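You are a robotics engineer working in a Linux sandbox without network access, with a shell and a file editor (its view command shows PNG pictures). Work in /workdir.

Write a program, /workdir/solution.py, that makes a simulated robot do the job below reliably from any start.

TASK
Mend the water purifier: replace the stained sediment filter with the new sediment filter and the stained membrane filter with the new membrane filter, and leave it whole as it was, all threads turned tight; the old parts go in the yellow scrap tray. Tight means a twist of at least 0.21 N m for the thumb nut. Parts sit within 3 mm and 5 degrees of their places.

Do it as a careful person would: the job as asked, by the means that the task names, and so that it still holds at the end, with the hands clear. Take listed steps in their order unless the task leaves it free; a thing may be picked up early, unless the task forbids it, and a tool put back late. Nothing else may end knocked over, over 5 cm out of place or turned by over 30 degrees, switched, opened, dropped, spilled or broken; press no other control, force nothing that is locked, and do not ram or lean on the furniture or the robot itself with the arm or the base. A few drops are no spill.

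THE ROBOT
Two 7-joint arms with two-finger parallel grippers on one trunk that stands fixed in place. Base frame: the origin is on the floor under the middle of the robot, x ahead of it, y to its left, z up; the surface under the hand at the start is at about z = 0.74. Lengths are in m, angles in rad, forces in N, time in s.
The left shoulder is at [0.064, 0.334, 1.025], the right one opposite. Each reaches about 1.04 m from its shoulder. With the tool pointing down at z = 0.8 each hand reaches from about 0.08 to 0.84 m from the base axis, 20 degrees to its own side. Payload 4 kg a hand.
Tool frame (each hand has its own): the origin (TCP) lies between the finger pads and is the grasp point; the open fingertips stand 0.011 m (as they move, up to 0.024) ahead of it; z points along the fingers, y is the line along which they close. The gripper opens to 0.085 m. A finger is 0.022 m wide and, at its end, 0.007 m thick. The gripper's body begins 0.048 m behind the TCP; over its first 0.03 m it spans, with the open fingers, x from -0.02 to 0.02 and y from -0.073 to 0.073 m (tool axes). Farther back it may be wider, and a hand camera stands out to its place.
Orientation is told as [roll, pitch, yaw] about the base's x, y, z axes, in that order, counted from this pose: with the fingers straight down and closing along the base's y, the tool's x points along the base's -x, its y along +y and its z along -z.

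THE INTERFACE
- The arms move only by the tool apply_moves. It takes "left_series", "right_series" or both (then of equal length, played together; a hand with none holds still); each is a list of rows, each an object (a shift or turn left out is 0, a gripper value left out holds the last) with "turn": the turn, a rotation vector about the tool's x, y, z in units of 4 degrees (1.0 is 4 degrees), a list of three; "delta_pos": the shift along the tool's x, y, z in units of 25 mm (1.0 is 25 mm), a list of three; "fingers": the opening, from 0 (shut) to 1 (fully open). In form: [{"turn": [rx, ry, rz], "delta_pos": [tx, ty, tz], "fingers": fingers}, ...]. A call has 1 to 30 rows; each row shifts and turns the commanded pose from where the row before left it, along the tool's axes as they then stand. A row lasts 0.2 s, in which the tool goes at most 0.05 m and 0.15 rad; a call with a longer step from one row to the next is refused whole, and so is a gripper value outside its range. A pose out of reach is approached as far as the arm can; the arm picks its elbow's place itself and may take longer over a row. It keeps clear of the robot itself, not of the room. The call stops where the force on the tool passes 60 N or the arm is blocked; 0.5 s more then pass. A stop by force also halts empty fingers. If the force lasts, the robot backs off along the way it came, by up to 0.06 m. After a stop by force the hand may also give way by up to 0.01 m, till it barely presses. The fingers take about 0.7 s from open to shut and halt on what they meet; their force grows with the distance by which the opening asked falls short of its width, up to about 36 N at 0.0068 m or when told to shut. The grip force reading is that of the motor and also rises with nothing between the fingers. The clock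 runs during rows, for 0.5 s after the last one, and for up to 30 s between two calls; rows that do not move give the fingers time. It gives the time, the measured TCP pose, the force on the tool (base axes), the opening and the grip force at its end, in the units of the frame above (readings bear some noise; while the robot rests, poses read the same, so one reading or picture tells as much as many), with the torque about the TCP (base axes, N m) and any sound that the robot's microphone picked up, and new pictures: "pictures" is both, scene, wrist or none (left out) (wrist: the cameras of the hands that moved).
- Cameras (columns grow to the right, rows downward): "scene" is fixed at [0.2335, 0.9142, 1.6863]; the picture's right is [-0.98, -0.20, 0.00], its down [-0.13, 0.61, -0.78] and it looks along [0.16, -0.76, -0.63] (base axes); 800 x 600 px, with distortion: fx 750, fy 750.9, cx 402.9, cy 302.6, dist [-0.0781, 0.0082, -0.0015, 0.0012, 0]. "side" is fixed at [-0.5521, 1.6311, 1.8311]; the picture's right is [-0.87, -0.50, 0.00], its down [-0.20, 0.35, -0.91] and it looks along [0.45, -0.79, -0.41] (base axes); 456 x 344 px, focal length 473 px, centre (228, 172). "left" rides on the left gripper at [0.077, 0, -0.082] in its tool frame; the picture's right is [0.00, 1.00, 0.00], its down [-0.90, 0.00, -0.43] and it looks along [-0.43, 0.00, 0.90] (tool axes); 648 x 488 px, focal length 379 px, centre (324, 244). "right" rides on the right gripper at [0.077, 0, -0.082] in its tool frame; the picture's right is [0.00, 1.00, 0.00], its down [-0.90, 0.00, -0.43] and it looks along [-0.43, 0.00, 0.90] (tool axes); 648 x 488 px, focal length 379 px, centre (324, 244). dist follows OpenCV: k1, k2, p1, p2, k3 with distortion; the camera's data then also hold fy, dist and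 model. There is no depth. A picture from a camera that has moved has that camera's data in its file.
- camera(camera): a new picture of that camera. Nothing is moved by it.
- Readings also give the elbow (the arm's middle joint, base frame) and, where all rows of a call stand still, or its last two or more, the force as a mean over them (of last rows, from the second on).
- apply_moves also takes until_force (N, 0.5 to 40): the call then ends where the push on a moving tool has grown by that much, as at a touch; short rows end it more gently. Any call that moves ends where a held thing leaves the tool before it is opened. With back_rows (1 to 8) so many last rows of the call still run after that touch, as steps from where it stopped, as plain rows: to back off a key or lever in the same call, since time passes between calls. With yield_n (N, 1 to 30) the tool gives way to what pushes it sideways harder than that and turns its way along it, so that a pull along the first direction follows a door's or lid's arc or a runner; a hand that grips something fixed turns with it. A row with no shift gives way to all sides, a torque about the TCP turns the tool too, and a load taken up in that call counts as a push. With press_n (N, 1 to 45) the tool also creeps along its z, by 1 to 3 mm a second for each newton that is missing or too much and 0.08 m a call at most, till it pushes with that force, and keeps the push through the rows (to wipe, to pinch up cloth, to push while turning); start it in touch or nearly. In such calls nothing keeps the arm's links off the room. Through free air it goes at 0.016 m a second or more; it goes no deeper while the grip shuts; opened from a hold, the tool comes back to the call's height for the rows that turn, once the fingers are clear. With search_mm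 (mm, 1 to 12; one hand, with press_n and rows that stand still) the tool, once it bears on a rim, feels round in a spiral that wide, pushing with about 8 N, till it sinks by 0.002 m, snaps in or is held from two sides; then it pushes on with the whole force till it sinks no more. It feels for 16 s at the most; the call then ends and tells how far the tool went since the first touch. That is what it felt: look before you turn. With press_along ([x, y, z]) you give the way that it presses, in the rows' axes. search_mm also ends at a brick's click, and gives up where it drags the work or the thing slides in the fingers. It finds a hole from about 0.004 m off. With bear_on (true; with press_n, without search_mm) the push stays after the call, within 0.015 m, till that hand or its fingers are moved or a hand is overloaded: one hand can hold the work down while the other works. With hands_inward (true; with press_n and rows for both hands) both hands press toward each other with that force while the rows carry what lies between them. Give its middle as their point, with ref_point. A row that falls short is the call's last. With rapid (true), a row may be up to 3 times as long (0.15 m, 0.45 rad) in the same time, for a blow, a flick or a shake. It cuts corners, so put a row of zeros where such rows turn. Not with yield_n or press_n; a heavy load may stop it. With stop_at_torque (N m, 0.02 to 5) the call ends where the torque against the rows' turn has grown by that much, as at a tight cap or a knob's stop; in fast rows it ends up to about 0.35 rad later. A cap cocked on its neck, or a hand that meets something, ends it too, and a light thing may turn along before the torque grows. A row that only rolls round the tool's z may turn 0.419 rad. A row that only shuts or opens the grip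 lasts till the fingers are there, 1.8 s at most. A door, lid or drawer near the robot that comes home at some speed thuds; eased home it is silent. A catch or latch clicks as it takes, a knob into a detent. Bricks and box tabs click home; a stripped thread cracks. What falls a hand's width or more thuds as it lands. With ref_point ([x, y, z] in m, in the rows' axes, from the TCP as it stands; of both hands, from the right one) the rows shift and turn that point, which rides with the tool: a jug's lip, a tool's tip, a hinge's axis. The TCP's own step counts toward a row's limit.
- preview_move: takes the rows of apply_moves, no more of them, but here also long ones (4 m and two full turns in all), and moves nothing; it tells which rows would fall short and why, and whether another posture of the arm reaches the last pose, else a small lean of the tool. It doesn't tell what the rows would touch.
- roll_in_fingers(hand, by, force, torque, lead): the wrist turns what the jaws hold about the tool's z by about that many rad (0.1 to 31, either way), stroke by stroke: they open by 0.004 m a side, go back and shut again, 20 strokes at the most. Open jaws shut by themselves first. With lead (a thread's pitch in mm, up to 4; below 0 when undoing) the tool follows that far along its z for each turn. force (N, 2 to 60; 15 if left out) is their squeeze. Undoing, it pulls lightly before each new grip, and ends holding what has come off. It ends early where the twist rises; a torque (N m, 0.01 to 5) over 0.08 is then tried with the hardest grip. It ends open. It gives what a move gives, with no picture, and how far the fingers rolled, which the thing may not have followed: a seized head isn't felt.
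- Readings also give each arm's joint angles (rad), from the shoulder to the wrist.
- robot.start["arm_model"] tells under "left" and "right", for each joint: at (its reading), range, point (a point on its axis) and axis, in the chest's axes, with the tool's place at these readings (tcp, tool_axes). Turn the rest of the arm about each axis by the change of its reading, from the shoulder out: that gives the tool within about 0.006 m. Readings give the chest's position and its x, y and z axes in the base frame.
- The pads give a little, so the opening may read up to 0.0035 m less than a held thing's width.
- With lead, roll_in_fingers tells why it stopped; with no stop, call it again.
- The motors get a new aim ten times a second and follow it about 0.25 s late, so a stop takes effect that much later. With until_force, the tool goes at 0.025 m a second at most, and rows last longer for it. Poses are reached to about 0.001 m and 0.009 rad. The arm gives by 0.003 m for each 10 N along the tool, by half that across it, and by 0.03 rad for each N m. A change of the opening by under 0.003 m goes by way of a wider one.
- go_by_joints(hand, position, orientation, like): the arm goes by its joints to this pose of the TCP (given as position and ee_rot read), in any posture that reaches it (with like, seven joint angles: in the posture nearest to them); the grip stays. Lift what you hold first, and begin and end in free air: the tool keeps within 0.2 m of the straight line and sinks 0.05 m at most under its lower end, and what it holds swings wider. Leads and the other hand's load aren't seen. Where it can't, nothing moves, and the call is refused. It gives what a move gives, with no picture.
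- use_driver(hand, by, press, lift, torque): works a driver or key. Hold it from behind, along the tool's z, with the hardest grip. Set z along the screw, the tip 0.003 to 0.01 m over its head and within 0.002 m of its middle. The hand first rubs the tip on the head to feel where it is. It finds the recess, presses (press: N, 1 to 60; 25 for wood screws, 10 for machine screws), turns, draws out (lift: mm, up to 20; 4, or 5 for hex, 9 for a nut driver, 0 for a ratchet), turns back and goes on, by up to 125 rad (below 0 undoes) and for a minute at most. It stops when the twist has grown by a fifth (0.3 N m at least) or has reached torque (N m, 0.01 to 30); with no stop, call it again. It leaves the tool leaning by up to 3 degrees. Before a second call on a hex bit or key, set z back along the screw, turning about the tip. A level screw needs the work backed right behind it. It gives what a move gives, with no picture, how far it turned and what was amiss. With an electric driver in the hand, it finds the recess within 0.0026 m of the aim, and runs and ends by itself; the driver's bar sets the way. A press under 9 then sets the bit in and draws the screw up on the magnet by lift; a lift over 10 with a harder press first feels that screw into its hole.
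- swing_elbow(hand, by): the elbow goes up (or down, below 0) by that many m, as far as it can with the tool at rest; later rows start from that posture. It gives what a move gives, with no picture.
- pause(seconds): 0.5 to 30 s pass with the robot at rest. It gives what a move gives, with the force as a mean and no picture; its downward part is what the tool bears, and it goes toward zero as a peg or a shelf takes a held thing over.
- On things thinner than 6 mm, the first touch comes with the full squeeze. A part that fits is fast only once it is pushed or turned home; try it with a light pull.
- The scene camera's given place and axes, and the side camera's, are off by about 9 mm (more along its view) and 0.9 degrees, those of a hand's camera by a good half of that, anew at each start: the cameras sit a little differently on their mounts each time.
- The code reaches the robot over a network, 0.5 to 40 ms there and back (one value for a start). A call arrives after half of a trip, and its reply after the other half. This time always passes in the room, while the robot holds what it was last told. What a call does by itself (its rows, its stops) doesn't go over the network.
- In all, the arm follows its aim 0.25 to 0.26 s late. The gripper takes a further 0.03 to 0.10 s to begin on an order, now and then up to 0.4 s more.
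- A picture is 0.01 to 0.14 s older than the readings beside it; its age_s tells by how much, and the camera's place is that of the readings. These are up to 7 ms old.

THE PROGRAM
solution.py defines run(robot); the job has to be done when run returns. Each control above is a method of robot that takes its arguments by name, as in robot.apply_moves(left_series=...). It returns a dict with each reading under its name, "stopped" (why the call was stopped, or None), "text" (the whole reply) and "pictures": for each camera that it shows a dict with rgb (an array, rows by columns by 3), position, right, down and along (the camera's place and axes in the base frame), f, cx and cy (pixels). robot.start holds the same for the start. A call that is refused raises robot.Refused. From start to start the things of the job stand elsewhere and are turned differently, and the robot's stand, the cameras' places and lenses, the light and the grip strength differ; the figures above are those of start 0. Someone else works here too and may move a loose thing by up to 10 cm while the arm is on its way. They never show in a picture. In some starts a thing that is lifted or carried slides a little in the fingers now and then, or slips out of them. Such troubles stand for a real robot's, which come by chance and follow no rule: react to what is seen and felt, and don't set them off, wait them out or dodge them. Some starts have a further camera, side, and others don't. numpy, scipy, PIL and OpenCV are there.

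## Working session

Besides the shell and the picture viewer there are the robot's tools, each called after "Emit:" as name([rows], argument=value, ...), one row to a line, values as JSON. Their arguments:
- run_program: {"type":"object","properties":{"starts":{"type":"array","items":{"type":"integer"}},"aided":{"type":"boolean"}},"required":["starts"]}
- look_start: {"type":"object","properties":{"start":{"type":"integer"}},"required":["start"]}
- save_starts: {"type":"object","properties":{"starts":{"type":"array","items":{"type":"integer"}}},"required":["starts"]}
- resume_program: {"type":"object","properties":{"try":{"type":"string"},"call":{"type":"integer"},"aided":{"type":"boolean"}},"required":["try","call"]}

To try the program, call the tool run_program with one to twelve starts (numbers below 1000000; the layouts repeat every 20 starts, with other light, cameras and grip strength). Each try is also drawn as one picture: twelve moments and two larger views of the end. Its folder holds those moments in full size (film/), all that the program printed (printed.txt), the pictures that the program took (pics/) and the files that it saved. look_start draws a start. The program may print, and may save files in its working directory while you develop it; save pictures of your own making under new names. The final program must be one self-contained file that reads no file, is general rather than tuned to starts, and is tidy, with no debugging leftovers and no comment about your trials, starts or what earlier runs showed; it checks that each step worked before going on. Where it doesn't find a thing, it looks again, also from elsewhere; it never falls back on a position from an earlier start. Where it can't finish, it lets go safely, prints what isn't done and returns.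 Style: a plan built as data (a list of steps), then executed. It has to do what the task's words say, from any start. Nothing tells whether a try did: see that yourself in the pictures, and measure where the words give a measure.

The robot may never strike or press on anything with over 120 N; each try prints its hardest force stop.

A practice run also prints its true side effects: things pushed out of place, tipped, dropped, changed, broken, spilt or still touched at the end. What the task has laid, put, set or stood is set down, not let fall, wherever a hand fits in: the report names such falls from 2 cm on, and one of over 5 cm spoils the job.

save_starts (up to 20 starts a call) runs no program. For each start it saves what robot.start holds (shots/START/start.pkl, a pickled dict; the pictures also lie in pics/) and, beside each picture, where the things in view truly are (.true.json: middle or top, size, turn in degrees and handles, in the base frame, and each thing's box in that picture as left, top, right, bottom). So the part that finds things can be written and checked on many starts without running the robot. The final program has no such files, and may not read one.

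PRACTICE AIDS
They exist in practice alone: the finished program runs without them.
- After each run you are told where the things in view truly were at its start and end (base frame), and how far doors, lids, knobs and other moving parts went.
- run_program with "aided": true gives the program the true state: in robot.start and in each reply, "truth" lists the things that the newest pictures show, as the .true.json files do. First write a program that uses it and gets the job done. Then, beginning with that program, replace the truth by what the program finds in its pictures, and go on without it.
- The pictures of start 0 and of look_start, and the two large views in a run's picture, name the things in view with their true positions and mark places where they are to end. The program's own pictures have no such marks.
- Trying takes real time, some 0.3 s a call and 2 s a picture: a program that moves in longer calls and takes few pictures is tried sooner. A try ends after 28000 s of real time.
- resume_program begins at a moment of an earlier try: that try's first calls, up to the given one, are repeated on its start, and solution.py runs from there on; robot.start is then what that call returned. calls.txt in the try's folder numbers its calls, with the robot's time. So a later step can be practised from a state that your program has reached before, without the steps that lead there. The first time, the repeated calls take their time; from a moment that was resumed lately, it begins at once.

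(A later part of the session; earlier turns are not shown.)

Emit:
run_program(starts=[164,165,166,167,168,169,170,171,172,173,174,175])

```text
start 164: the program ran to its end; ended at 1301 s after 719 calls; force stops 0; side effects: none; picture: runs/049_start164/film.png
truly, at the start (base frame, m): purifier base middle [0.52, -0.16, 0.829], turned -105.0 degrees; sediment filter middle [0.364, -0.157, 0.816], turned -22.0 degrees; carbon filter middle [0.53, -0.123, 0.846], turned -105.0 degrees; membrane filter middle [0.33, -0.006, 0.816], turned 20.0 degrees; polishing filter middle [0.49, -0.27, 0.846], turned -105.0 degrees; clamp plate middle [0.52, -0.16, 0.912], turned -105.0 degrees; link pipe middle [0.54, -0.086, 0.923], turned -105.0 degrees; link pipe middle [0.5, -0.233, 0.923], turned -105.0 degrees; thumb nut middle [0.562, -0.005, 0.914], turned -105.0 degrees; thumb nut middle [0.478, -0.314, 0.914], turned -105.0 degrees; stained sediment filter middle [0.55, -0.05, 0.846], turned -105.0 degrees; stained membrane filter middle [0.51, -0.196, 0.846], turned -105.0 degrees; scrap top [0.484, -0.456, 0.744], turned -83.0 degrees; yellow scrap tray middle [0.484, -0.456, 0.762], turned -83.0 degrees; blue lock grip middle [0.375, 0.19, 0.752], turned -90.0 degrees
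truly, at the end (base frame, m): purifier base middle [0.52, -0.16, 0.829], turned -105.0 degrees; sediment filter middle [0.55, -0.05, 0.846], turned -52.0 degrees; carbon filter middle [0.53, -0.123, 0.846], turned -105.0 degrees; membrane filter middle [0.51, -0.197, 0.846], turned -25.0 degrees; polishing filter middle [0.49, -0.27, 0.846], turned -105.0 degrees; clamp plate middle [0.519, -0.16, 0.912], turned -105.0 degrees; link pipe middle [0.54, -0.086, 0.923], turned -105.0 degrees; link pipe middle [0.5, -0.233, 0.923], turned -105.0 degrees; thumb nut middle [0.562, -0.005, 0.914], turned -49.0 degrees; thumb nut middle [0.478, -0.314, 0.914], turned -116.0 degrees; stained sediment filter middle [0.533, -0.451, 0.82], turned -120.0 degrees; stained membrane filter middle [0.435, -0.462, 0.82], turned -45.0 degrees; scrap top [0.484, -0.456, 0.744], turned -83.0 degrees; orange gas can middle [0.36, 0.325, 0.805], turned -90.0 degrees; pot support middle [0.283, 0.435, 0.764], turned 0.0 degrees; pot support middle [0.283, 0.485, 0.764], turned 0.0 degrees
The purifier is mended.

start 165: the program ran to its end; ended at 1489 s after 858 calls; force stops 0; side effects: none; picture: runs/049_start165/film.png
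truly, at the start (base frame, m): purifier base middle [0.491, -0.079, 0.829], turned -97.0 degrees; sediment filter middle [0.41, 0.231, 0.816], turned 1.0 degrees; carbon filter middle [0.495, -0.041, 0.846], turned -97.0 degrees; membrane filter middle [0.593, 0.203, 0.816], turned -111.0 degrees; polishing filter middle [0.477, -0.192, 0.846], turned -97.0 degrees; clamp plate middle [0.491, -0.079, 0.912], turned -97.0 degrees; link pipe middle [0.499, -0.003, 0.923], turned -97.0 degrees; link pipe middle [0.482, -0.154, 0.923], turned -97.0 degrees; thumb nut middle [0.509, 0.08, 0.914], turned -97.0 degrees; thumb nut middle [0.472, -0.238, 0.914], turned -97.0 degrees; stained sediment filter middle [0.504, 0.034, 0.846], turned -97.0 degrees; stained membrane filter middle [0.486, -0.116, 0.846], turned -97.0 degrees; scrap top [0.485, -0.368, 0.744], turned -83.0 degrees
truly, at the end (base frame, m): purifier base middle [0.49, -0.079, 0.829], turned -97.0 degrees; sediment filter middle [0.504, 0.034, 0.846], turned -21.0 degrees; carbon filter middle [0.494, -0.041, 0.846], turned -97.0 degrees; membrane filter middle [0.485, -0.117, 0.846], turned -118.0 degrees; polishing filter middle [0.476, -0.192, 0.846], turned -97.0 degrees; clamp plate middle [0.49, -0.078, 0.912], turned -97.0 degrees; link pipe middle [0.499, -0.004, 0.923], turned -97.0 degrees; link pipe middle [0.48, -0.154, 0.923], turned -97.0 degrees; thumb nut middle [0.509, 0.08, 0.914], turned 3.0 degrees; thumb nut middle [0.47, -0.238, 0.914], turned 27.0 degrees; stained sediment filter middle [0.532, -0.363, 0.82], turned -105.0 degrees; stained membrane filter middle [0.435, -0.375, 0.82], turned -135.0 degrees; scrap top [0.485, -0.368, 0.744], turned -83.0 degrees; orange gas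 can middle [0.41, 0.425, 0.805], turned -90.0 degrees; green battery middle [0.355, 0.36, 0.765], turned -90.0 degrees; pot support middle [0.333, 0.535, 0.764], turned 0.0 degrees
put_in: the first pipe is not where it was
The purifier is mended.

start 166: the program ran to its end; ended at 1461 s after 799 calls; force stops 0; side effects: none; picture: runs/049_start166/film.png
truly, at the start (base frame, m): purifier base middle [0.57, -0.176, 0.829], turned -58.0 degrees; sediment filter middle [0.365, -0.027, 0.816], turned -127.0 degrees; carbon filter middle [0.549, -0.144, 0.846], turned -58.0 degrees; membrane filter middle [0.599, 0.056, 0.816], turned -176.0 degrees; polishing filter middle [0.63, -0.272, 0.846], turned -58.0 degrees; clamp plate middle [0.57, -0.176, 0.912], turned -58.0 degrees; link pipe middle [0.529, -0.112, 0.923], turned -58.0 degrees; link pipe middle [0.61, -0.24, 0.923], turned -58.0 degrees; thumb nut middle [0.484, -0.041, 0.914], turned -58.0 degrees; thumb nut middle [0.655, -0.311, 0.914], turned -58.0 degrees; stained sediment filter middle [0.509, -0.08, 0.846], turned -58.0 degrees; stained membrane filter middle [0.59, -0.208, 0.846], turned -58.0 degrees; scrap top [0.535, -0.459, 0.744], turned -96.0 degrees; black can cover middle [0.6, 0.205, 0.762], turned -90.0 degrees; blue lock grip middle [0.475, 0.19, 0.752], turned -90.0 degrees; purifier leaflet middle [0.839, -0.12, 0.873], turned -87.0 degrees
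truly, at the end (base frame, m): purifier base middle [0.57, -0.176, 0.829], turned -58.0 degrees; sediment filter middle [0.51, -0.079, 0.846], turned -125.0 degrees; carbon filter middle [0.55, -0.144, 0.846], turned -58.0 degrees; membrane filter middle [0.59, -0.209, 0.846], turned 171.0 degrees; polishing filter middle [0.63, -0.273, 0.846], turned -58.0 degrees; clamp plate middle [0.57, -0.176, 0.912], turned -58.0 degrees; link pipe middle [0.53, -0.111, 0.923], turned -58.0 degrees; link pipe middle [0.61, -0.241, 0.923], turned -58.0 degrees; thumb nut middle [0.485, -0.041, 0.914], turned -16.0 degrees; thumb nut middle [0.655, -0.312, 0.914], turned -66.0 degrees; stained sediment filter middle [0.487, -0.454, 0.82], turned -120.0 degrees; stained membrane filter middle [0.567, -0.462, 0.82], turned -44.0 degrees; scrap top [0.535, -0.459, 0.744], turned -96.0 degrees; orange gas can middle [0.46, 0.325, 0.805], turned -90.0 degrees; pot support middle [0.383, 0.435, 0.764], turned 0.0 degrees; pot support middle [0.383, 0.485, 0.764], turned 0.0 degrees
put_in: the first pipe is not where it was
The purifier is mended.

start 167: the program ran to its end; ended at 1510 s after 882 calls; force stops 0; side effects: none; picture: runs/049_start167/film.png
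truly, at the start (base frame, m): purifier base middle [0.479, -0.105, 0.829], turned -131.0 degrees; sediment filter middle [0.467, 0.116, 0.816], turned 9.0 degrees; carbon filter middle [0.504, -0.076, 0.846], turned -131.0 degrees; membrane filter middle [0.507, 0.203, 0.816], turned -37.0 degrees; polishing filter middle [0.405, -0.191, 0.846], turned -131.0 degrees; clamp plate middle [0.479, -0.105, 0.912], turned -131.0 degrees; link pipe middle [0.528, -0.047, 0.923], turned -131.0 degrees; link pipe middle [0.429, -0.163, 0.923], turned -131.0 degrees; thumb nut middle [0.583, 0.016, 0.914], turned -131.0 degrees; thumb nut middle [0.375, -0.226, 0.914], turned -131.0 degrees; stained sediment filter middle [0.553, -0.018, 0.846], turned -131.0 degrees; stained membrane filter middle [0.454, -0.134, 0.846], turned -131.0 degrees; scrap top [0.425, -0.392, 0.744], turned -92.0 degrees; yellow scrap tray middle [0.425, -0.392, 0.762], turned -92.0 degrees; blue lock grip middle [0.425, 0.29, 0.752], turned -90.0 degrees; purifier leaflet middle [0.788, 0.084, 0.873], turned -87.0 degrees
truly, at the end (base frame, m): purifier base middle [0.479, -0.105, 0.829], turned -131.0 degrees; sediment filter middle [0.554, -0.019, 0.846], turned -61.0 degrees; carbon filter middle [0.504, -0.076, 0.846], turned -131.0 degrees; membrane filter middle [0.455, -0.134, 0.846], turned -153.0 degrees; polishing filter middle [0.405, -0.191, 0.846], turned -131.0 degrees; clamp plate middle [0.48, -0.104, 0.912], turned -131.0 degrees; link pipe middle [0.529, -0.048, 0.923], turned -131.0 degrees; link pipe middle [0.43, -0.162, 0.923], turned -131.0 degrees; thumb nut middle [0.583, 0.016, 0.914], turned -15.0 degrees; thumb nut middle [0.374, -0.226, 0.914], turned 145.0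 degrees; stained sediment filter middle [0.473, -0.394, 0.82], turned -120.0 degrees; stained membrane filter middle [0.377, -0.392, 0.82], turned -135.0 degrees; scrap top [0.425, -0.392, 0.744], turned -92.0 degrees; orange gas can middle [0.41, 0.425, 0.805], turned -90.0 degrees; green battery middle [0.355, 0.36, 0.765], turned -90.0 degrees; pot support middle [0.333, 0.535, 0.764], turned 0.0 degrees
The purifier is mended.

start 168: the program ran to its end; ended at 1314 s after 769 calls; force stops 0; side effects: none; picture: runs/049_start168/film.png
truly, at the start (base frame, m): purifier base middle [0.432, -0.001, 0.829], turned -87.0 degrees; sediment filter middle [0.273, 0.015, 0.816], turned 71.0 degrees; carbon filter middle [0.429, 0.037, 0.846], turned -87.0 degrees; membrane filter middle [0.598, -0.09, 0.816], turned 170.0 degrees; polishing filter middle [0.438, -0.115, 0.846], turned -87.0 degrees; clamp plate middle [0.432, -0.001, 0.912], turned -87.0 degrees; link pipe middle [0.427, 0.075, 0.923], turned -87.0 degrees; link pipe middle [0.436, -0.077, 0.923], turned -87.0 degrees; thumb nut middle [0.422, 0.159, 0.914], turned -87.0 degrees; thumb nut middle [0.441, -0.161, 0.914], turned -87.0 degrees; stained sediment filter middle [0.425, 0.113, 0.846], turned -87.0 degrees; stained membrane filter middle [0.434, -0.039, 0.846], turned -87.0 degrees; scrap top [0.48, -0.36, 0.744], turned -100.0 degrees; blue lock grip middle [0.425, 0.29, 0.752], turned -90.0 degrees; yellow spark button middle [0.33, 0.295, 0.753], turned -90.0 degrees; black can cover middle [0.55, 0.305, 0.762], turned -90.0 degrees
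truly, at the end (base frame, m): purifier base middle [0.431, -0.001, 0.829], turned -87.0 degrees; sediment filter middle [0.425, 0.113, 0.846], turned 29.0 degrees; carbon filter middle [0.429, 0.037, 0.846], turned -87.0 degrees; membrane filter middle [0.434, -0.039, 0.846], turned 144.0 degrees; polishing filter middle [0.437, -0.115, 0.846], turned -87.0 degrees; clamp plate middle [0.432, 0.0, 0.912], turned -87.0 degrees; link pipe middle [0.427, 0.074, 0.923], turned -87.0 degrees; link pipe middle [0.436, -0.077, 0.923], turned -87.0 degrees; thumb nut middle [0.423, 0.159, 0.914], turned -68.0 degrees; thumb nut middle [0.44, -0.161, 0.914], turned -108.0 degrees; stained sediment filter middle [0.432, -0.351, 0.82], turned -105.0 degrees; stained membrane filter middle [0.528, -0.368, 0.82], turned -60.0 degrees; scrap top [0.48, -0.36, 0.744], turned -100.0 degrees; orange gas can middle [0.41, 0.425, 0.805], turned -90.0 degrees; green battery middle [0.355, 0.36, 0.765], turned -90.0 degrees; pot support middle [0.333, 0.535, 0.764], turned 0.0 degrees
The purifier is mended.

start 169: the program ran to its end; ended at 1394 s after 767 calls; force stops 0; side effects: none; picture: runs/049_start169/film.png
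truly, at the start (base frame, m): purifier base middle [0.413, -0.071, 0.829], turned -59.0 degrees; sediment filter middle [0.354, 0.172, 0.816], turned -88.0 degrees; carbon filter middle [0.393, -0.038, 0.846], turned -59.0 degrees; membrane filter middle [0.46, 0.204, 0.816], turned 21.0 degrees; polishing filter middle [0.473, -0.168, 0.846], turned -59.0 degrees; clamp plate middle [0.413, -0.071, 0.912], turned -59.0 degrees; link pipe middle [0.374, -0.006, 0.923], turned -59.0 degrees; link pipe middle [0.453, -0.135, 0.923], turned -59.0 degrees; thumb nut middle [0.33, 0.066, 0.914], turned -59.0 degrees; thumb nut middle [0.497, -0.207, 0.914], turned -59.0 degrees; stained sediment filter middle [0.354, 0.027, 0.846], turned -59.0 degrees; stained membrane filter middle [0.433, -0.103, 0.846], turned -59.0 degrees; scrap top [0.488, -0.367, 0.744], turned -102.0 degrees; blue lock grip middle [0.425, 0.29, 0.752], turned -90.0 degrees; black can cover middle [0.55, 0.305, 0.762], turned -90.0 degrees; yellow spark button middle [0.33, 0.295, 0.753], turned -90.0 degrees
truly, at the end (base frame, m): purifier base middle [0.413, -0.071, 0.829], turned -59.0 degrees; sediment filter middle [0.354, 0.027, 0.846], turned -101.0 degrees; carbon filter middle [0.394, -0.038, 0.846], turned -59.0 degrees; membrane filter middle [0.434, -0.103, 0.846], turned 37.0 degrees; polishing filter middle [0.473, -0.168, 0.846], turned -59.0 degrees; clamp plate middle [0.413, -0.07, 0.912], turned -59.0 degrees; link pipe middle [0.374, -0.006, 0.923], turned -59.0 degrees; link pipe middle [0.453, -0.135, 0.923], turned -59.0 degrees; thumb nut middle [0.33, 0.066, 0.914], turned -8.0 degrees; thumb nut middle [0.497, -0.207, 0.914], turned -30.0 degrees; stained sediment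 filter middle [0.441, -0.356, 0.82], turned 105.0 degrees; stained membrane filter middle [0.535, -0.377, 0.82], turned -45.0 degrees; scrap top [0.488, -0.367, 0.744], turned -102.0 degrees; orange gas can middle [0.41, 0.425, 0.805], turned -90.0 degrees; green battery middle [0.355, 0.36, 0.765], turned -90.0 degrees; pot support middle [0.333, 0.535, 0.764], turned 0.0 degrees
The purifier is mended.

start 170: the program ran to its end; ended at 1558 s after 869 calls; force stops 0; side effects: none; picture: runs/049_start170/film.png
truly, at the start (base frame, m): purifier base middle [0.528, -0.059, 0.829], turned -123.0 degrees; sediment filter middle [0.373, 0.222, 0.816], turned -87.0 degrees; carbon filter middle [0.549, -0.027, 0.846], turned -123.0 degrees; membrane filter middle [0.333, -0.123, 0.816], turned -177.0 degrees; polishing filter middle [0.465, -0.154, 0.846], turned -123.0 degrees; clamp plate middle [0.528, -0.059, 0.912], turned -123.0 degrees; link pipe middle [0.57, 0.005, 0.923], turned -123.0 degrees; link pipe middle [0.486, -0.122, 0.923], turned -123.0 degrees; thumb nut middle [0.616, 0.075, 0.914], turned -123.0 degrees; thumb nut middle [0.44, -0.193, 0.914], turned -123.0 degrees; stained sediment filter middle [0.591, 0.036, 0.846], turned -123.0 degrees; stained membrane filter middle [0.507, -0.091, 0.846], turned -123.0 degrees; scrap top [0.487, -0.363, 0.744], turned -84.0 degrees; yellow scrap tray middle [0.487, -0.363, 0.762], turned -84.0 degrees
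truly, at the end (base frame, m): purifier base middle [0.528, -0.059, 0.829], turned -123.0 degrees; sediment filter middle [0.591, 0.035, 0.846], turned -136.0 degrees; carbon filter middle [0.549, -0.027, 0.846], turned -123.0 degrees; membrane filter middle [0.507, -0.092, 0.846], turned 135.0 degrees; polishing filter middle [0.465, -0.154, 0.846], turned -123.0 degrees; clamp plate middle [0.529, -0.059, 0.912], turned -123.0 degrees; link pipe middle [0.57, 0.004, 0.923], turned -123.0 degrees; link pipe middle [0.486, -0.123, 0.923], turned -124.0 degrees; thumb nut middle [0.616, 0.074, 0.914], turned 105.0 degrees; thumb nut middle [0.44, -0.193, 0.914], turned -159.0 degrees; stained sediment filter middle [0.44, -0.367, 0.82], turned -120.0 degrees; stained membrane filter middle [0.535, -0.358, 0.82], turned -120.0 degrees; scrap top [0.487, -0.363, 0.744], turned -84.0 degrees; orange gas can middle [0.41, 0.425, 0.805], turned -90.0 degrees; green battery middle [0.355, 0.36, 0.765], turned -90.0 degrees; pot support middle [0.333, 0.535, 0.764], turned 0.0 degrees
screw_on: the second nut is not where it was
The purifier is mended.

start 171: the program ran to its end; ended at 1314 s after 755 calls; force stops 0; side effects: none; picture: runs/049_start171/film.png
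truly, at the start (base frame, m): purifier base middle [0.458, -0.09, 0.829], turned -96.0 degrees; sediment filter middle [0.327, -0.145, 0.816], turned 152.0 degrees; carbon filter middle [0.462, -0.053, 0.846], turned -96.0 degrees; membrane filter middle [0.288, 0.173, 0.816], turned -133.0 degrees; polishing filter middle [0.447, -0.204, 0.846], turned -96.0 degrees; clamp plate middle [0.458, -0.09, 0.912], turned -96.0 degrees; link pipe middle [0.466, -0.015, 0.923], turned -96.0 degrees; link pipe middle [0.451, -0.166, 0.923], turned -96.0 degrees; thumb nut middle [0.474, 0.069, 0.914], turned -96.0 degrees; thumb nut middle [0.442, -0.25, 0.914], turned -96.0 degrees; stained sediment filter middle [0.47, 0.023, 0.846], turned -96.0 degrees; stained membrane filter middle [0.454, -0.128, 0.846], turned -96.0 degrees; scrap top [0.412, -0.398, 0.744], turned -89.0 degrees; blue lock grip middle [0.425, 0.29, 0.752], turned -90.0 degrees; black can cover middle [0.55, 0.305, 0.762], turned -90.0 degrees; yellow spark button middle [0.33, 0.295, 0.753], turned -90.0 degrees
truly, at the end (base frame, m): purifier base middle [0.457, -0.09, 0.829], turned -96.0 degrees; sediment filter middle [0.468, 0.022, 0.846], turned 116.0 degrees; carbon filter middle [0.461, -0.053, 0.846], turned -96.0 degrees; membrane filter middle [0.452, -0.129, 0.846], turned -154.0 degrees; polishing filter middle [0.445, -0.204, 0.846], turned -96.0 degrees; clamp plate middle [0.456, -0.09, 0.912], turned -96.0 degrees; link pipe middle [0.464, -0.015, 0.923], turned -96.0 degrees; link pipe middle [0.448, -0.166, 0.923], turned -96.0 degrees; thumb nut middle [0.474, 0.069, 0.914], turned -118.0 degrees; thumb nut middle [0.44, -0.249, 0.914], turned -107.0 degrees; stained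 sediment filter middle [0.363, -0.398, 0.82], turned -75.0 degrees; stained membrane filter middle [0.476, -0.398, 0.82], turned -135.0 degrees; scrap top [0.412, -0.398, 0.744], turned -89.0 degrees; orange gas can middle [0.41, 0.425, 0.805], turned -90.0 degrees; green battery middle [0.355, 0.36, 0.765], turned -90.0 degrees; pot support middle [0.333, 0.535, 0.764], turned 0.0 degrees
The purifier is mended.

start 172: the program ran to its end; ended at 1318 s after 726 calls; force stops 0; side effects: none; picture: runs/049_start172/film.png
truly, at the start (base frame, m): purifier base middle [0.377, -0.205, 0.829], turned -90.0 degrees; sediment filter middle [0.577, -0.163, 0.816], turned 148.0 degrees; carbon filter middle [0.377, -0.167, 0.846], turned -90.0 degrees; membrane filter middle [0.58, -0.051, 0.816], turned -130.0 degrees; polishing filter middle [0.377, -0.319, 0.846], turned -90.0 degrees; clamp plate middle [0.377, -0.205, 0.912], turned -90.0 degrees; link pipe middle [0.377, -0.129, 0.923], turned -90.0 degrees; link pipe middle [0.377, -0.281, 0.923], turned -90.0 degrees; thumb nut middle [0.378, -0.045, 0.914], turned -90.0 degrees; thumb nut middle [0.377, -0.365, 0.914], turned -90.0 degrees; stained sediment filter middle [0.378, -0.091, 0.846], turned -90.0 degrees; stained membrane filter middle [0.377, -0.243, 0.846], turned -90.0 degrees; scrap top [0.555, -0.382, 0.744], turned -92.0 degrees
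truly, at the end (base frame, m): purifier base middle [0.376, -0.205, 0.829], turned -90.0 degrees; sediment filter middle [0.376, -0.091, 0.846], turned 147.0 degrees; carbon filter middle [0.376, -0.167, 0.846], turned -90.0 degrees; membrane filter middle [0.376, -0.244, 0.846], turned -145.0 degrees; polishing filter middle [0.376, -0.319, 0.846], turned -90.0 degrees; clamp plate middle [0.376, -0.205, 0.912], turned -90.0 degrees; link pipe middle [0.376, -0.129, 0.923], turned -90.0 degrees; link pipe middle [0.376, -0.281, 0.923], turned -90.0 degrees; thumb nut middle [0.377, -0.045, 0.914], turned 12.0 degrees; thumb nut middle [0.376, -0.365, 0.914], turned -128.0 degrees; stained sediment filter middle [0.507, -0.379, 0.82], turned -105.0 degrees; stained membrane filter middle [0.602, -0.383, 0.82], turned -45.0 degrees; scrap top [0.555, -0.382, 0.744], turned -92.0 degrees; orange gas can middle [0.46, 0.325, 0.805], turned -90.0 degrees; gas knob middle [0.365, 0.325, 0.749], turned -20.0 degrees
The purifier is mended.

start 173: the program ran to its end; ended at 1415 s after 813 calls; force stops 0; side effects: none; picture: runs/049_start173/film.png
truly, at the start (base frame, m): purifier base middle [0.506, -0.091, 0.829], turned -88.0 degrees; sediment filter middle [0.469, 0.184, 0.816], turned 13.0 degrees; carbon filter middle [0.505, -0.053, 0.846], turned -88.0 degrees; membrane filter middle [0.337, -0.007, 0.816], turned -155.0 degrees; polishing filter middle [0.509, -0.205, 0.846], turned -88.0 degrees; clamp plate middle [0.506, -0.091, 0.912], turned -88.0 degrees; link pipe middle [0.504, -0.015, 0.923], turned -88.0 degrees; link pipe middle [0.508, -0.167, 0.923], turned -88.0 degrees; thumb nut middle [0.502, 0.069, 0.914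], turned -88.0 degrees; thumb nut middle [0.511, -0.251, 0.914], turned -88.0 degrees; stained sediment filter middle [0.503, 0.023, 0.846], turned -88.0 degrees; stained membrane filter middle [0.507, -0.129, 0.846], turned -88.0 degrees; scrap top [0.559, -0.372, 0.744], turned -93.0 degrees; blue lock grip middle [0.425, 0.29, 0.752], turned -90.0 degrees; black can cover middle [0.55, 0.305, 0.762], turned -90.0 degrees; yellow spark button middle [0.33, 0.295, 0.753], turned -90.0 degrees
truly, at the end (base frame, m): purifier base middle [0.506, -0.091, 0.829], turned -89.0 degrees; sediment filter middle [0.504, 0.024, 0.846], turned 29.0 degrees; carbon filter middle [0.505, -0.053, 0.846], turned -89.0 degrees; membrane filter middle [0.506, -0.129, 0.846], turned 177.0 degrees; polishing filter middle [0.508, -0.205, 0.846], turned -89.0 degrees; clamp plate middle [0.506, -0.09, 0.912], turned -89.0 degrees; link pipe middle [0.504, -0.014, 0.923], turned -89.0 degrees; link pipe middle [0.507, -0.167, 0.923], turned -89.0 degrees; thumb nut middle [0.502, 0.069, 0.914], turned -89.0 degrees; thumb nut middle [0.509, -0.251, 0.914], turned -40.0 degrees; stained sediment filter middle [0.51, -0.369, 0.82], turned -120.0 degrees; stained membrane filter middle [0.605, -0.373, 0.82], turned -135.0 degrees; scrap top [0.559, -0.372, 0.744], turned -93.0 degrees; orange gas can middle [0.41, 0.425, 0.805], turned -90.0 degrees; green battery middle [0.355, 0.36, 0.765], turned -90.0 degrees; gas knob middle [0.315, 0.425, 0.749], turned -20.0 degrees
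lay_aside: the first nut slipped out of the fingers
The purifier is mended.

start 174: the program ran to its end; ended at 1354 s after 761 calls; force stops 0; side effects: none; picture: runs/049_start174/film.png
truly, at the start (base frame, m): purifier base middle [0.444, -0.081, 0.829], turned -47.0 degrees; sediment filter middle [0.321, 0.194, 0.816], turned 6.0 degrees; carbon filter middle [0.418, -0.053, 0.846], turned -47.0 degrees; membrane filter middle [0.433, 0.149, 0.816], turned -111.0 degrees; polishing filter middle [0.522, -0.164, 0.846], turned -47.0 degrees; clamp plate middle [0.444, -0.081, 0.912], turned -47.0 degrees; link pipe middle [0.392, -0.025, 0.923], turned -47.0 degrees; link pipe middle [0.496, -0.136, 0.923], turned -47.0 degrees; thumb nut middle [0.334, 0.036, 0.914], turned -47.0 degrees; thumb nut middle [0.553, -0.197, 0.914], turned -47.0 degrees; stained sediment filter middle [0.366, 0.003, 0.846], turned -47.0 degrees; stained membrane filter middle [0.47, -0.108, 0.846], turned -47.0 degrees; scrap top [0.425, -0.369, 0.744], turned -107.0 degrees; blue lock grip middle [0.425, 0.29, 0.752], turned -90.0 degrees; black can cover middle [0.55, 0.305, 0.762], turned -90.0 degrees; purifier leaflet middle [0.767, -0.009, 0.873], turned -94.0 degrees
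truly, at the end (base frame, m): purifier base middle [0.444, -0.081, 0.829], turned -47.0 degrees; sediment filter middle [0.366, 0.002, 0.846], turned 4.0 degrees; carbon filter middle [0.418, -0.053, 0.846], turned -47.0 degrees; membrane filter middle [0.47, -0.109, 0.846], turned -98.0 degrees; polishing filter middle [0.521, -0.164, 0.846], turned -47.0 degrees; clamp plate middle [0.443, -0.08, 0.912], turned -47.0 degrees; link pipe middle [0.392, -0.026, 0.923], turned -47.0 degrees; link pipe middle [0.496, -0.136, 0.923], turned -47.0 degrees; thumb nut middle [0.334, 0.036, 0.914], turned -60.0 degrees; thumb nut middle [0.553, -0.198, 0.914], turned 17.0 degrees; stained sediment filter middle [0.471, -0.384, 0.82], turned 60.0 degrees; stained membrane filter middle [0.38, -0.355, 0.82], turned -75.0 degrees; orange gas can middle [0.41, 0.425, 0.805], turned -90.0 degrees; green battery middle [0.355, 0.36, 0.765], turned -90.0 degrees; pot support middle [0.333, 0.535, 0.764], turned 0.0 degrees; gas knob middle [0.315, 0.425, 0.749], turned -20.0 degrees
The purifier is mended.

start 175: the program ran to its end; ended at 1408 s after 799 calls; force stops 0; side effects: none; picture: runs/049_start175/film.png
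truly, at the start (base frame, m): purifier base middle [0.513, -0.141, 0.829], turned -99.0 degrees; sediment filter middle [0.396, 0.141, 0.816], turned -132.0 degrees; carbon filter middle [0.519, -0.104, 0.846], turned -99.0 degrees; membrane filter middle [0.528, 0.112, 0.816], turned 20.0 degrees; polishing filter middle [0.496, -0.254, 0.846], turned -99.0 degrees; clamp plate middle [0.513, -0.141, 0.912], turned -99.0 degrees; link pipe middle [0.524, -0.066, 0.923], turned -99.0 degrees; link pipe middle [0.502, -0.217, 0.923], turned -99.0 degrees; thumb nut middle [0.537, 0.017, 0.914], turned -99.0 degrees; thumb nut middle [0.489, -0.3, 0.914], turned -99.0 degrees; stained sediment filter middle [0.53, -0.029, 0.846], turned -99.0 degrees; stained membrane filter middle [0.507, -0.179, 0.846], turned -99.0 degrees; scrap top [0.375, -0.441, 0.744], turned -94.0 degrees; purifier leaflet middle [0.817, -0.014, 0.873], turned -92.0 degrees; black can cover middle [0.55, 0.255, 0.762], turned -90.0 degrees; blue lock grip middle [0.425, 0.24, 0.752], turned -90.0 degrees
truly, at the end (base frame, m): purifier base middle [0.513, -0.141, 0.829], turned -99.0 degrees; sediment filter middle [0.53, -0.028, 0.846], turned -171.0 degrees; carbon filter middle [0.519, -0.104, 0.846], turned -99.0 degrees; membrane filter middle [0.508, -0.179, 0.846], turned -38.0 degrees; polishing filter middle [0.496, -0.254, 0.846], turned -99.0 degrees; clamp plate middle [0.513, -0.14, 0.912], turned -99.0 degrees; link pipe middle [0.525, -0.066, 0.923], turned -99.0 degrees; link pipe middle [0.502, -0.216, 0.923], turned -99.0 degrees; thumb nut middle [0.537, 0.017, 0.914], turned -42.0 degrees; thumb nut middle [0.489, -0.299, 0.914], turned 67.0 degrees; stained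 sediment filter middle [0.327, -0.437, 0.82], turned 41.0 degrees; stained membrane filter middle [0.423, -0.444, 0.82], turned -60.0 degrees; scrap top [0.375, -0.441, 0.744], turned -94.0 degrees; orange gas can middle [0.41, 0.375, 0.805], turned -90.0 degrees; pot support middle [0.333, 0.485, 0.764], turned 0.0 degrees; pot support middle [0.333, 0.535, 0.764], turned 0.0 degrees
put_in: the second pipe slipped out of the fingers
The purifier is mended.
```

View /workdir/runs/049_start175/film.png

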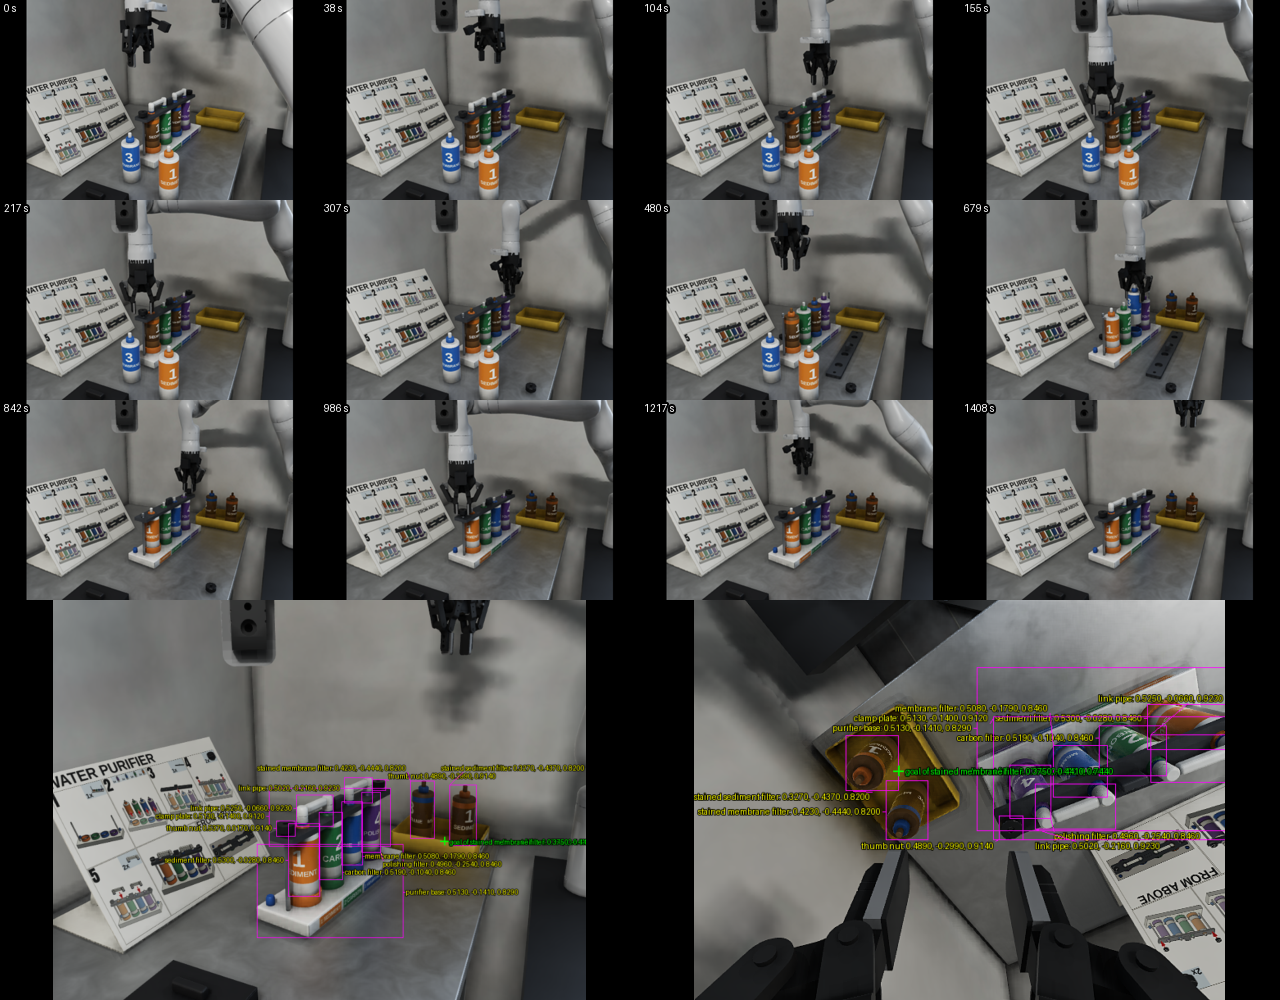

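```bash
cd /workdir; ls runs/049_start175 | head; cat src/a_head.py src/e_arm.py
```

```text
calls.txt
film
film.png
pics
printed.txt
solution.py
"""Mend the water purifier: replace its sediment filter and its membrane filter.

The hand cameras find each thing by fitting a model of plain solids to the edges in
their pictures. The job itself is the list PLAN near the end of this file.
"""
from dataclasses import dataclass, field, replace

import cv2
import numpy as np
from scipy import ndimage
from scipy.optimize import least_squares
from scipy.spatial.transform import Rotation

TABLE = 0.74                               # height of the work surface
FINGERTIP = 0.024                          # from the TCP to the ends of the shut fingers
DOWN = np.diag([-1.0, 1.0, -1.0])          # tool axes at roll = pitch = yaw = 0


class Trouble(Exception):
    """Something that keeps a step from being done."""


# ---------------------------------------------------------------- frames

def frame(position=(0, 0, 0), turn=(0, 0, 0)):
    """A 4 x 4 frame from a position and a rotation vector."""
    out = np.eye(4)
    out[:3, :3] = Rotation.from_rotvec(turn).as_matrix()
    out[:3, 3] = position
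    return out


def level(x, y, z, yaw=0.0):
    return frame((x, y, z), (0, 0, yaw))


def tool_down(x, y, z, yaw=0.0):
    """The pose of a tool that points down."""
    out = level(x, y, z, yaw)
    out[:3, :3] = out[:3, :3] @ DOWN
    return out


def slanted(point, back, roll=0.0, pitch=0.0):
    """The pose of a tool that aims at a point from so far back, turned from the vertical."""
    return frame(point, (roll, pitch, 0)) @ tool_down(0, 0, back)


def plumb(tool):
    return tool_down(*tool[:3, 3], heading(tool))


def shifted(pose, by):
    return frame(by) @ pose


def at_height(pose, z):
    return shifted(pose, (0, 0, z - pose[2, 3]))


def centred(pose):
    """The pose moved sideways to over the origin."""
    return shifted(pose, (*-pose[:2, 3], 0))


def transform(pose, points):
    return points @ pose[:3, :3].T + pose[:3, 3]


def turned(points, yaw):
    return points @ level(0, 0, 0, yaw)[:2, :2].T


def turn_between(a, b):
    """The rotation vector, in the base frame, that turns frame a into frame b."""
    return Rotation.from_matrix(b[:3, :3] @ a[:3, :3].T).as_rotvec()


def heading(pose):
    """The yaw of a thing or a tool, read from its y axis."""
    return np.arctan2(-pose[0, 1], pose[1, 1])


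def wrap(angle, period=2 * np.pi):
    return (angle + period / 2) % period - period / 2


def apart(a, b):
    """The level distance between two frames."""
    return np.hypot(*(a[:2, 3] - b[:2, 3]))


def ring(radius, count=8, x=0.0):
    angles = np.arange(count) * 2 * np.pi / count
    return np.c_[x + radius * np.cos(angles), radius * np.sin(angles)]


def lattice(xs, ys):
    return np.array([(x, y) for x in xs for y in ys], float)


# ---------------------------------------------------------------- arms

NEAREST, REACH = 0.245, 0.73    # from the shoulder to the wrist, at the least and at the most
WRIST = 0.31                    # from the wrist to the TCP
STIFFNESS = 5000                # of the arm across the tool, N / m
CLEAR = 0.96                    # a carried thing's foot travels this high
FREE = 0.926                    # and goes straight up at least this high before it moves sideways
REST = {'left': (0.33, 0.42, 1.18, 0.6), 'right': (0.34, -0.28, 1.2, -0.6)}


class Chain:
    """An arm's kinematics."""

    def __init__(self, start, name):
        model = start['arm_model'][name]
        self.side = 1 if name == 'left' else -1
        self.at, self.range = np.array(model['at']), np.array(model['range'])
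        self.points = np.add(model['point'], start['chest position'])
        self.axes = model['axis'] / np.linalg.norm(model['axis'], axis=1, keepdims=True)
        self.tool = frame(np.add(model['tcp'], start['chest position']),
                          Rotation.from_matrix(np.transpose(model['tool_axes'])).as_rotvec())
        self.shoulder = self.points[1]

    def forward(self, joints):
        """The tool's pose, and a point on each joint's axis with its direction."""
        link, points, axes = np.eye(4), [], []
        turns = Rotation.from_rotvec(self.axes * (joints - self.at)[:, None]).as_matrix()
        for point, axis, turn in zip(self.points, self.axes, turns):
            points.append(transform(link, point))
            axes.append(link[:3, :3] @ axis)
            link = link @ np.r_[np.c_[turn, point - turn @ point], [(0, 0, 0, 1)]]
        return link @ self.tool, np.array(points), np.array(axes)

    def posture(self, goal):
        """Joint angles for a pose, with the elbow high and leaning to the left, away from the wall."""
        upper, fore = np.linalg.norm(self.points[[3, 5]] - self.points[[1, 3]], axis=1)
        wrist = goal[:3, 3] - WRIST * goal[:3, 2] - self.shoulder
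        length, ahead = min(np.linalg.norm(wrist), upper + fore - 0.002), wrist / np.linalg.norm(wrist)
        along = (upper ** 2 - fore ** 2 + length ** 2) / (2 * length)
        left = np.cross((0, 0, 1), ahead) / np.hypot(*ahead[:2])
        for lean in np.arange(0.3, 1.0, 0.05):
            out = np.cos(lean) * np.cross(ahead, left) + np.sin(lean) * left
            elbow = along * ahead + np.sqrt(upper ** 2 - along ** 2) * out
            if self.side > 0 or elbow[1] > 0.12:
                break
        upper_yaw, fore_yaw = np.arctan2(*elbow[1::-1]), np.arctan2(*(wrist - elbow)[1::-1])
        guess = np.array([-self.side * upper_yaw, np.arccos(elbow[2] / upper),
                          self.side * (fore_yaw - upper_yaw), 1.3, 0, 1.4, 0])
        tool, _, axes = self.forward(guess)
        guess[6] = turn_between(tool, goal) @ axes[6]

        def misses(joints):
            tool, points, _ = self.forward(joints)
            beyond = joints - joints.clip(self.range[:, 0] + 0.08, self.range[:, 1] - 0.08)
            return np.r_[100 * (tool - goal)[:3, 3], 30 * turn_between(tool, goal),
                         10 * beyond, points[3] - self.shoulder - elbow]

        return least_squares(misses, guess, max_nfev=40).x


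class Arm:
    """An arm with its hand, its camera, and what it holds."""

    def __init__(self, robot, name):
        self.robot, self.name = robot, name
        self.chain = Chain(robot.start, name)
        self.rest = tool_down(*REST[name])
        self.mount, self.calibrated = frame(), False
        self.held = self.hold = None
        self.wall = -np.inf     # the y of the wall on the right
        self.way_out = None     # in a tight place: the pose to go back to before going up
        self.snags = []         # poses at which it met something, or could not go on
        self.read(robot.start)
        self.aim = self.pose

    def read(self, reply):
        position, angles, self.joints, self.elbow, self.opening, self.force, self.moment = (
            np.array(reply[f'{self.name}_{key}'])
            for key in ('position', 'ee_rot', 'joint angles', 'elbow', 'gripper_width', 'wrist_force', 'moment'))
        self.force = np.array(reply.get(f'{self.name}_mean force', self.force))
        self.pose = frame(position, Rotation.from_euler('xyz', angles).as_rotvec()) @ tool_down(0, 0, 0)

    def call(self, control, **arguments):
        """Use one of the robot's controls. Gives why it stopped early, if it did."""
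        try:
            reply = getattr(self.robot, control)(**arguments)
        except self.robot.Refused as refusal:
            raise Trouble(f'{control} was refused: {refusal}')
        self.read(reply)
        stopped = reply['stopped'] or ''
        if self.held and ('left the tool' in stopped or self.opening < self.hold.width / 2):
            thing, self.held, self.aim = self.held, None, self.pose
            thing.lose()
            raise Trouble(f'the {thing.name} slipped out of the fingers')
        return stopped

    def look(self):
        self.call('pause', seconds=0.5)
        return View(self.robot.camera(camera=self.name)['pictures'][self.name], self)

    def grip(self, opening):
        self.call('apply_moves', **{f'{self.name}_series': [{'fingers': opening / 0.085}]})

    def play(self, shift, turn, count, **guard):
        """Shift (base axes) and turn (tool axes) the tool in so many rows. Gives whether the guard ended that."""
        start = self.aim
        rows = [{'turn': (turn / count / np.radians(4)).tolist(),
                 'delta_pos': (shift @ (start @ frame(turn=turn * row / count))[:3, :3] / count / 0.025).tolist()}
                for row in range(count)]
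        for first in range(0, count, 30):
            stopped = self.call('apply_moves', **{f'{self.name}_series': rows[first:first + 30]}, **guard)
            if "row's line" in stopped and np.linalg.norm(shift) > 0.002:
                share = shift @ (self.pose - start)[:3, 3] / (shift @ shift)
                self.aim = shifted(start @ frame(turn=share * turn), share * shift)
                return True
            if stopped:
                self.aim = self.pose
                if "row's line" in stopped or 'the torque grew' in stopped:
                    return True
                raise self.snag(stopped)
        self.aim = shifted(start @ frame(turn=turn), shift)
        short, askew = np.linalg.norm([(self.pose - self.aim)[:3, 3], turn_between(self.pose, self.aim)], axis=1)
        if short > 0.01 or askew > 0.06:
            self.aim = self.pose
            raise self.snag(f'the {self.name} arm fell short')
        return False

    def snag(self, why):
        """Note the present pose as one to keep away from. Gives the Trouble to raise."""
        self.snags.append(self.pose)
        return Trouble(why)

    def move(self, goal, step=0.012, **guard):
        """Go straight to a pose, by a step a row. Gives whether the guard ended that."""
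        shift, turn = (goal - self.aim)[:3, 3], turn_between(self.aim, goal) @ self.aim[:3, :3]
        size = max(np.linalg.norm(shift) / step, np.linalg.norm(turn) / 0.1)
        return size > 0.01 and self.play(shift, turn, int(size) + 1, **guard)

    def lean(self, goal):
        """Go to a pose; if it is slanted, raise the elbow to keep the forearm off the things."""
        self.move(goal)
        if goal[2, 2] > -0.9:
            self.call('swing_elbow', hand=self.name, by=0.4)

    def feel(self, rise, force, step=0.002):
        """Go slowly up or down till the force has grown by so much. Gives whether it did."""
        return self.move(shifted(self.aim, (0, 0, rise)), step, until_force=force)

    def wiggle(self, radius):
        """Circle once while pressing down lightly, so that a held part finds its hole; then give way sideways."""
        steps = np.diff(np.r_[[(0, 0)], ring(radius, int(4 + 6000 * radius)), [(radius, 0), (0, 0)]], axis=0)
        rows = [{'delta_pos': [*(step / 0.025).tolist(), 0]} for step in steps]
        stopped = self.call('apply_moves', **{f'{self.name}_series': rows}, press_n=2)
        self.aim = self.pose if stopped else at_height(self.aim, self.pose[2, 3])
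        self.call('pause', seconds=0.5)
        self.move(shifted(self.aim, (*self.force[:2] / STIFFNESS, 0)))

    def drag(self, shift):
        """Go sideways while pressing down lightly."""
        rows = [{'delta_pos': (shift @ self.aim[:2, :3] / 25 / 0.025).tolist()}] * 25
        self.call('apply_moves', **{f'{self.name}_series': rows}, press_n=3, press_along=(-self.aim[2, :3]).tolist())
        self.aim, self.way_out = self.pose, None

    def spin(self, angle, rise=0.0, step=0.4, **guard):
        """Turn about the vertical, anticlockwise from above. Gives whether the guard ended that."""
        return self.play(np.array([0, 0, rise]), np.array([0, 0, -angle]), int(abs(angle) / step) + 1, **guard)

    def spin_room(self, way):
        """How far the tool can spin one way (1 or -1). Anticlockwise, the elbow swings toward the wall."""
        room = 1.5 - way * wrap(heading(self.aim) - self.easy_yaw(self.aim[:2, 3], 3.4))
        return min(room, (self.elbow[1] - self.wall - 0.13) / 0.125) if way > 0 else room

    def travel(self, goal):
        """Go through free air by the joints, in legs that keep close to the straight line."""
        if np.abs(goal - self.aim).max() < 1e-4:
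            return
        like = self.chain.posture(goal)
        midway = self.chain.forward((self.joints + like) / 2)[0]
        middle = (self.pose + goal)[:3, 3] / 2
        astray = midway[:3, 3] - middle
        if apart(self.pose, goal) > 0.08 and (np.linalg.norm(astray) > 0.04 or astray[2] < -0.01):
            self.travel(self.drawn_in(tool_down(*middle, heading(midway))))
            return self.travel(goal)
        angles = Rotation.from_matrix(goal[:3, :3] @ DOWN).as_euler('xyz')
        stopped = self.call('go_by_joints', hand=self.name, position=goal[:3, 3].tolist(),
                            orientation=angles.tolist(), like=like.tolist())
        self.aim = self.pose if stopped else goal
        if stopped:
            raise Trouble(stopped)

    def ceiling(self, places):
        """How high the tool can go over places that this arm may work at; 0 over the others."""
        away = np.linalg.norm(places - self.chain.shoulder[:2], axis=-1)
        allowed = (NEAREST < away) & (away < REACH) & ((self.name == 'right') | (places[..., 1] > -0.12))
        return allowed * (self.chain.shoulder[2] - WRIST + np.sqrt(np.abs(REACH ** 2 - away ** 2)))

    def headroom(self, thing, places):
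        """How much higher than it must this arm can lift a thing over these places."""
        return self.ceiling(places) - FREE - thing.hang

    def leeway(self, places):
        """How far a thing at these places could shift and still be within reach."""
        away = np.linalg.norm(places - self.chain.shoulder[:2], axis=-1)
        return np.minimum(away - NEAREST, REACH - 0.02 - away)

    def carrying_height(self):
        if not self.held:
            return CLEAR + 0.03
        return CLEAR + max(self.held.hang, *transform(self.held.local, self.held.kind.corners())[:, 2])

    def drawn_in(self, pose):
        """The pose, moved toward or away from the shoulder as far as is needed to reach it."""
        x, y, z = pose[:3, 3] - self.chain.shoulder
        away = np.hypot(x, y)
        reached = np.clip(away, NEAREST, np.sqrt(REACH ** 2 - (z + WRIST) ** 2))
        return shifted(pose, np.array([x, y, 0]) * (reached / away - 1))

    def under_ceiling(self, pose, z):
        return at_height(pose, min(z, self.ceiling(pose[:2, 3]) or z))

    def upright(self, pose):
        """The pose turned to point straight down, and moved as far off the wall as the hand then needs."""
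        nearest = transform(plumb(pose), hand_points(self.opening))[:, 1].min()
        return shifted(plumb(pose), (0, max(self.wall - nearest, 0), 0))

    def come_over(self, pose, z):
        """Travel at height z to over a pose."""
        self.rise(z)
        self.travel(self.drawn_in(at_height(self.upright(pose), z)))
        self.move(self.under_ceiling(self.upright(pose), z))

    def rise(self, z):
        """Go up to height z, and point straight down there."""
        if self.way_out is not None:
            way_out, self.way_out = self.way_out, None
            self.move(way_out)
        if self.aim[2, 2] > -0.99:
            self.move(self.under_ceiling(self.aim, max(self.aim[2, 3], CLEAR)), step=0.025)
            self.move(self.drawn_in(self.upright(self.aim)))
        if self.aim[2, 3] < z - 0.002:
            self.move(self.under_ceiling(self.aim, z), step=0.025)
            self.move(self.drawn_in(at_height(self.aim, z)))
        self.move(self.upright(self.aim))

    def easy_yaw(self, places, turn=1.9):
        """The yaw at which the wrist is so far turned from the end of its range."""
        x, y = (places - self.chain.shoulder[:2]).T
        return np.arctan2(y, x) + self.chain.side * turn

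    def strain(self, places, yaw):
        """How awkward a yaw of the tool is over these places."""
        turn = self.chain.side * (yaw - self.easy_yaw(places, 0)) % (2 * np.pi)
        return np.abs(turn - 1.9) + 50 * ((turn < 0.35) | (turn > 5.9))

    def lean_strain(self, places, way):
        """How awkward it is over these places for the tool to point so far sideways."""
        outward, wrist, lean = places - self.chain.shoulder[:2], places - (WRIST + 0.03) * way, np.hypot(*way)
        cramped = (lean > 0.5) & (wrist < (0.2, -0.27)).any(1)
        barred = cramped | (self.ceiling(wrist) < 1.0) | (self.leeway(wrist) < 0.035)
        return 100 * lean * barred + 20 * np.abs(outward @ way) / np.linalg.norm(outward, axis=1)
```

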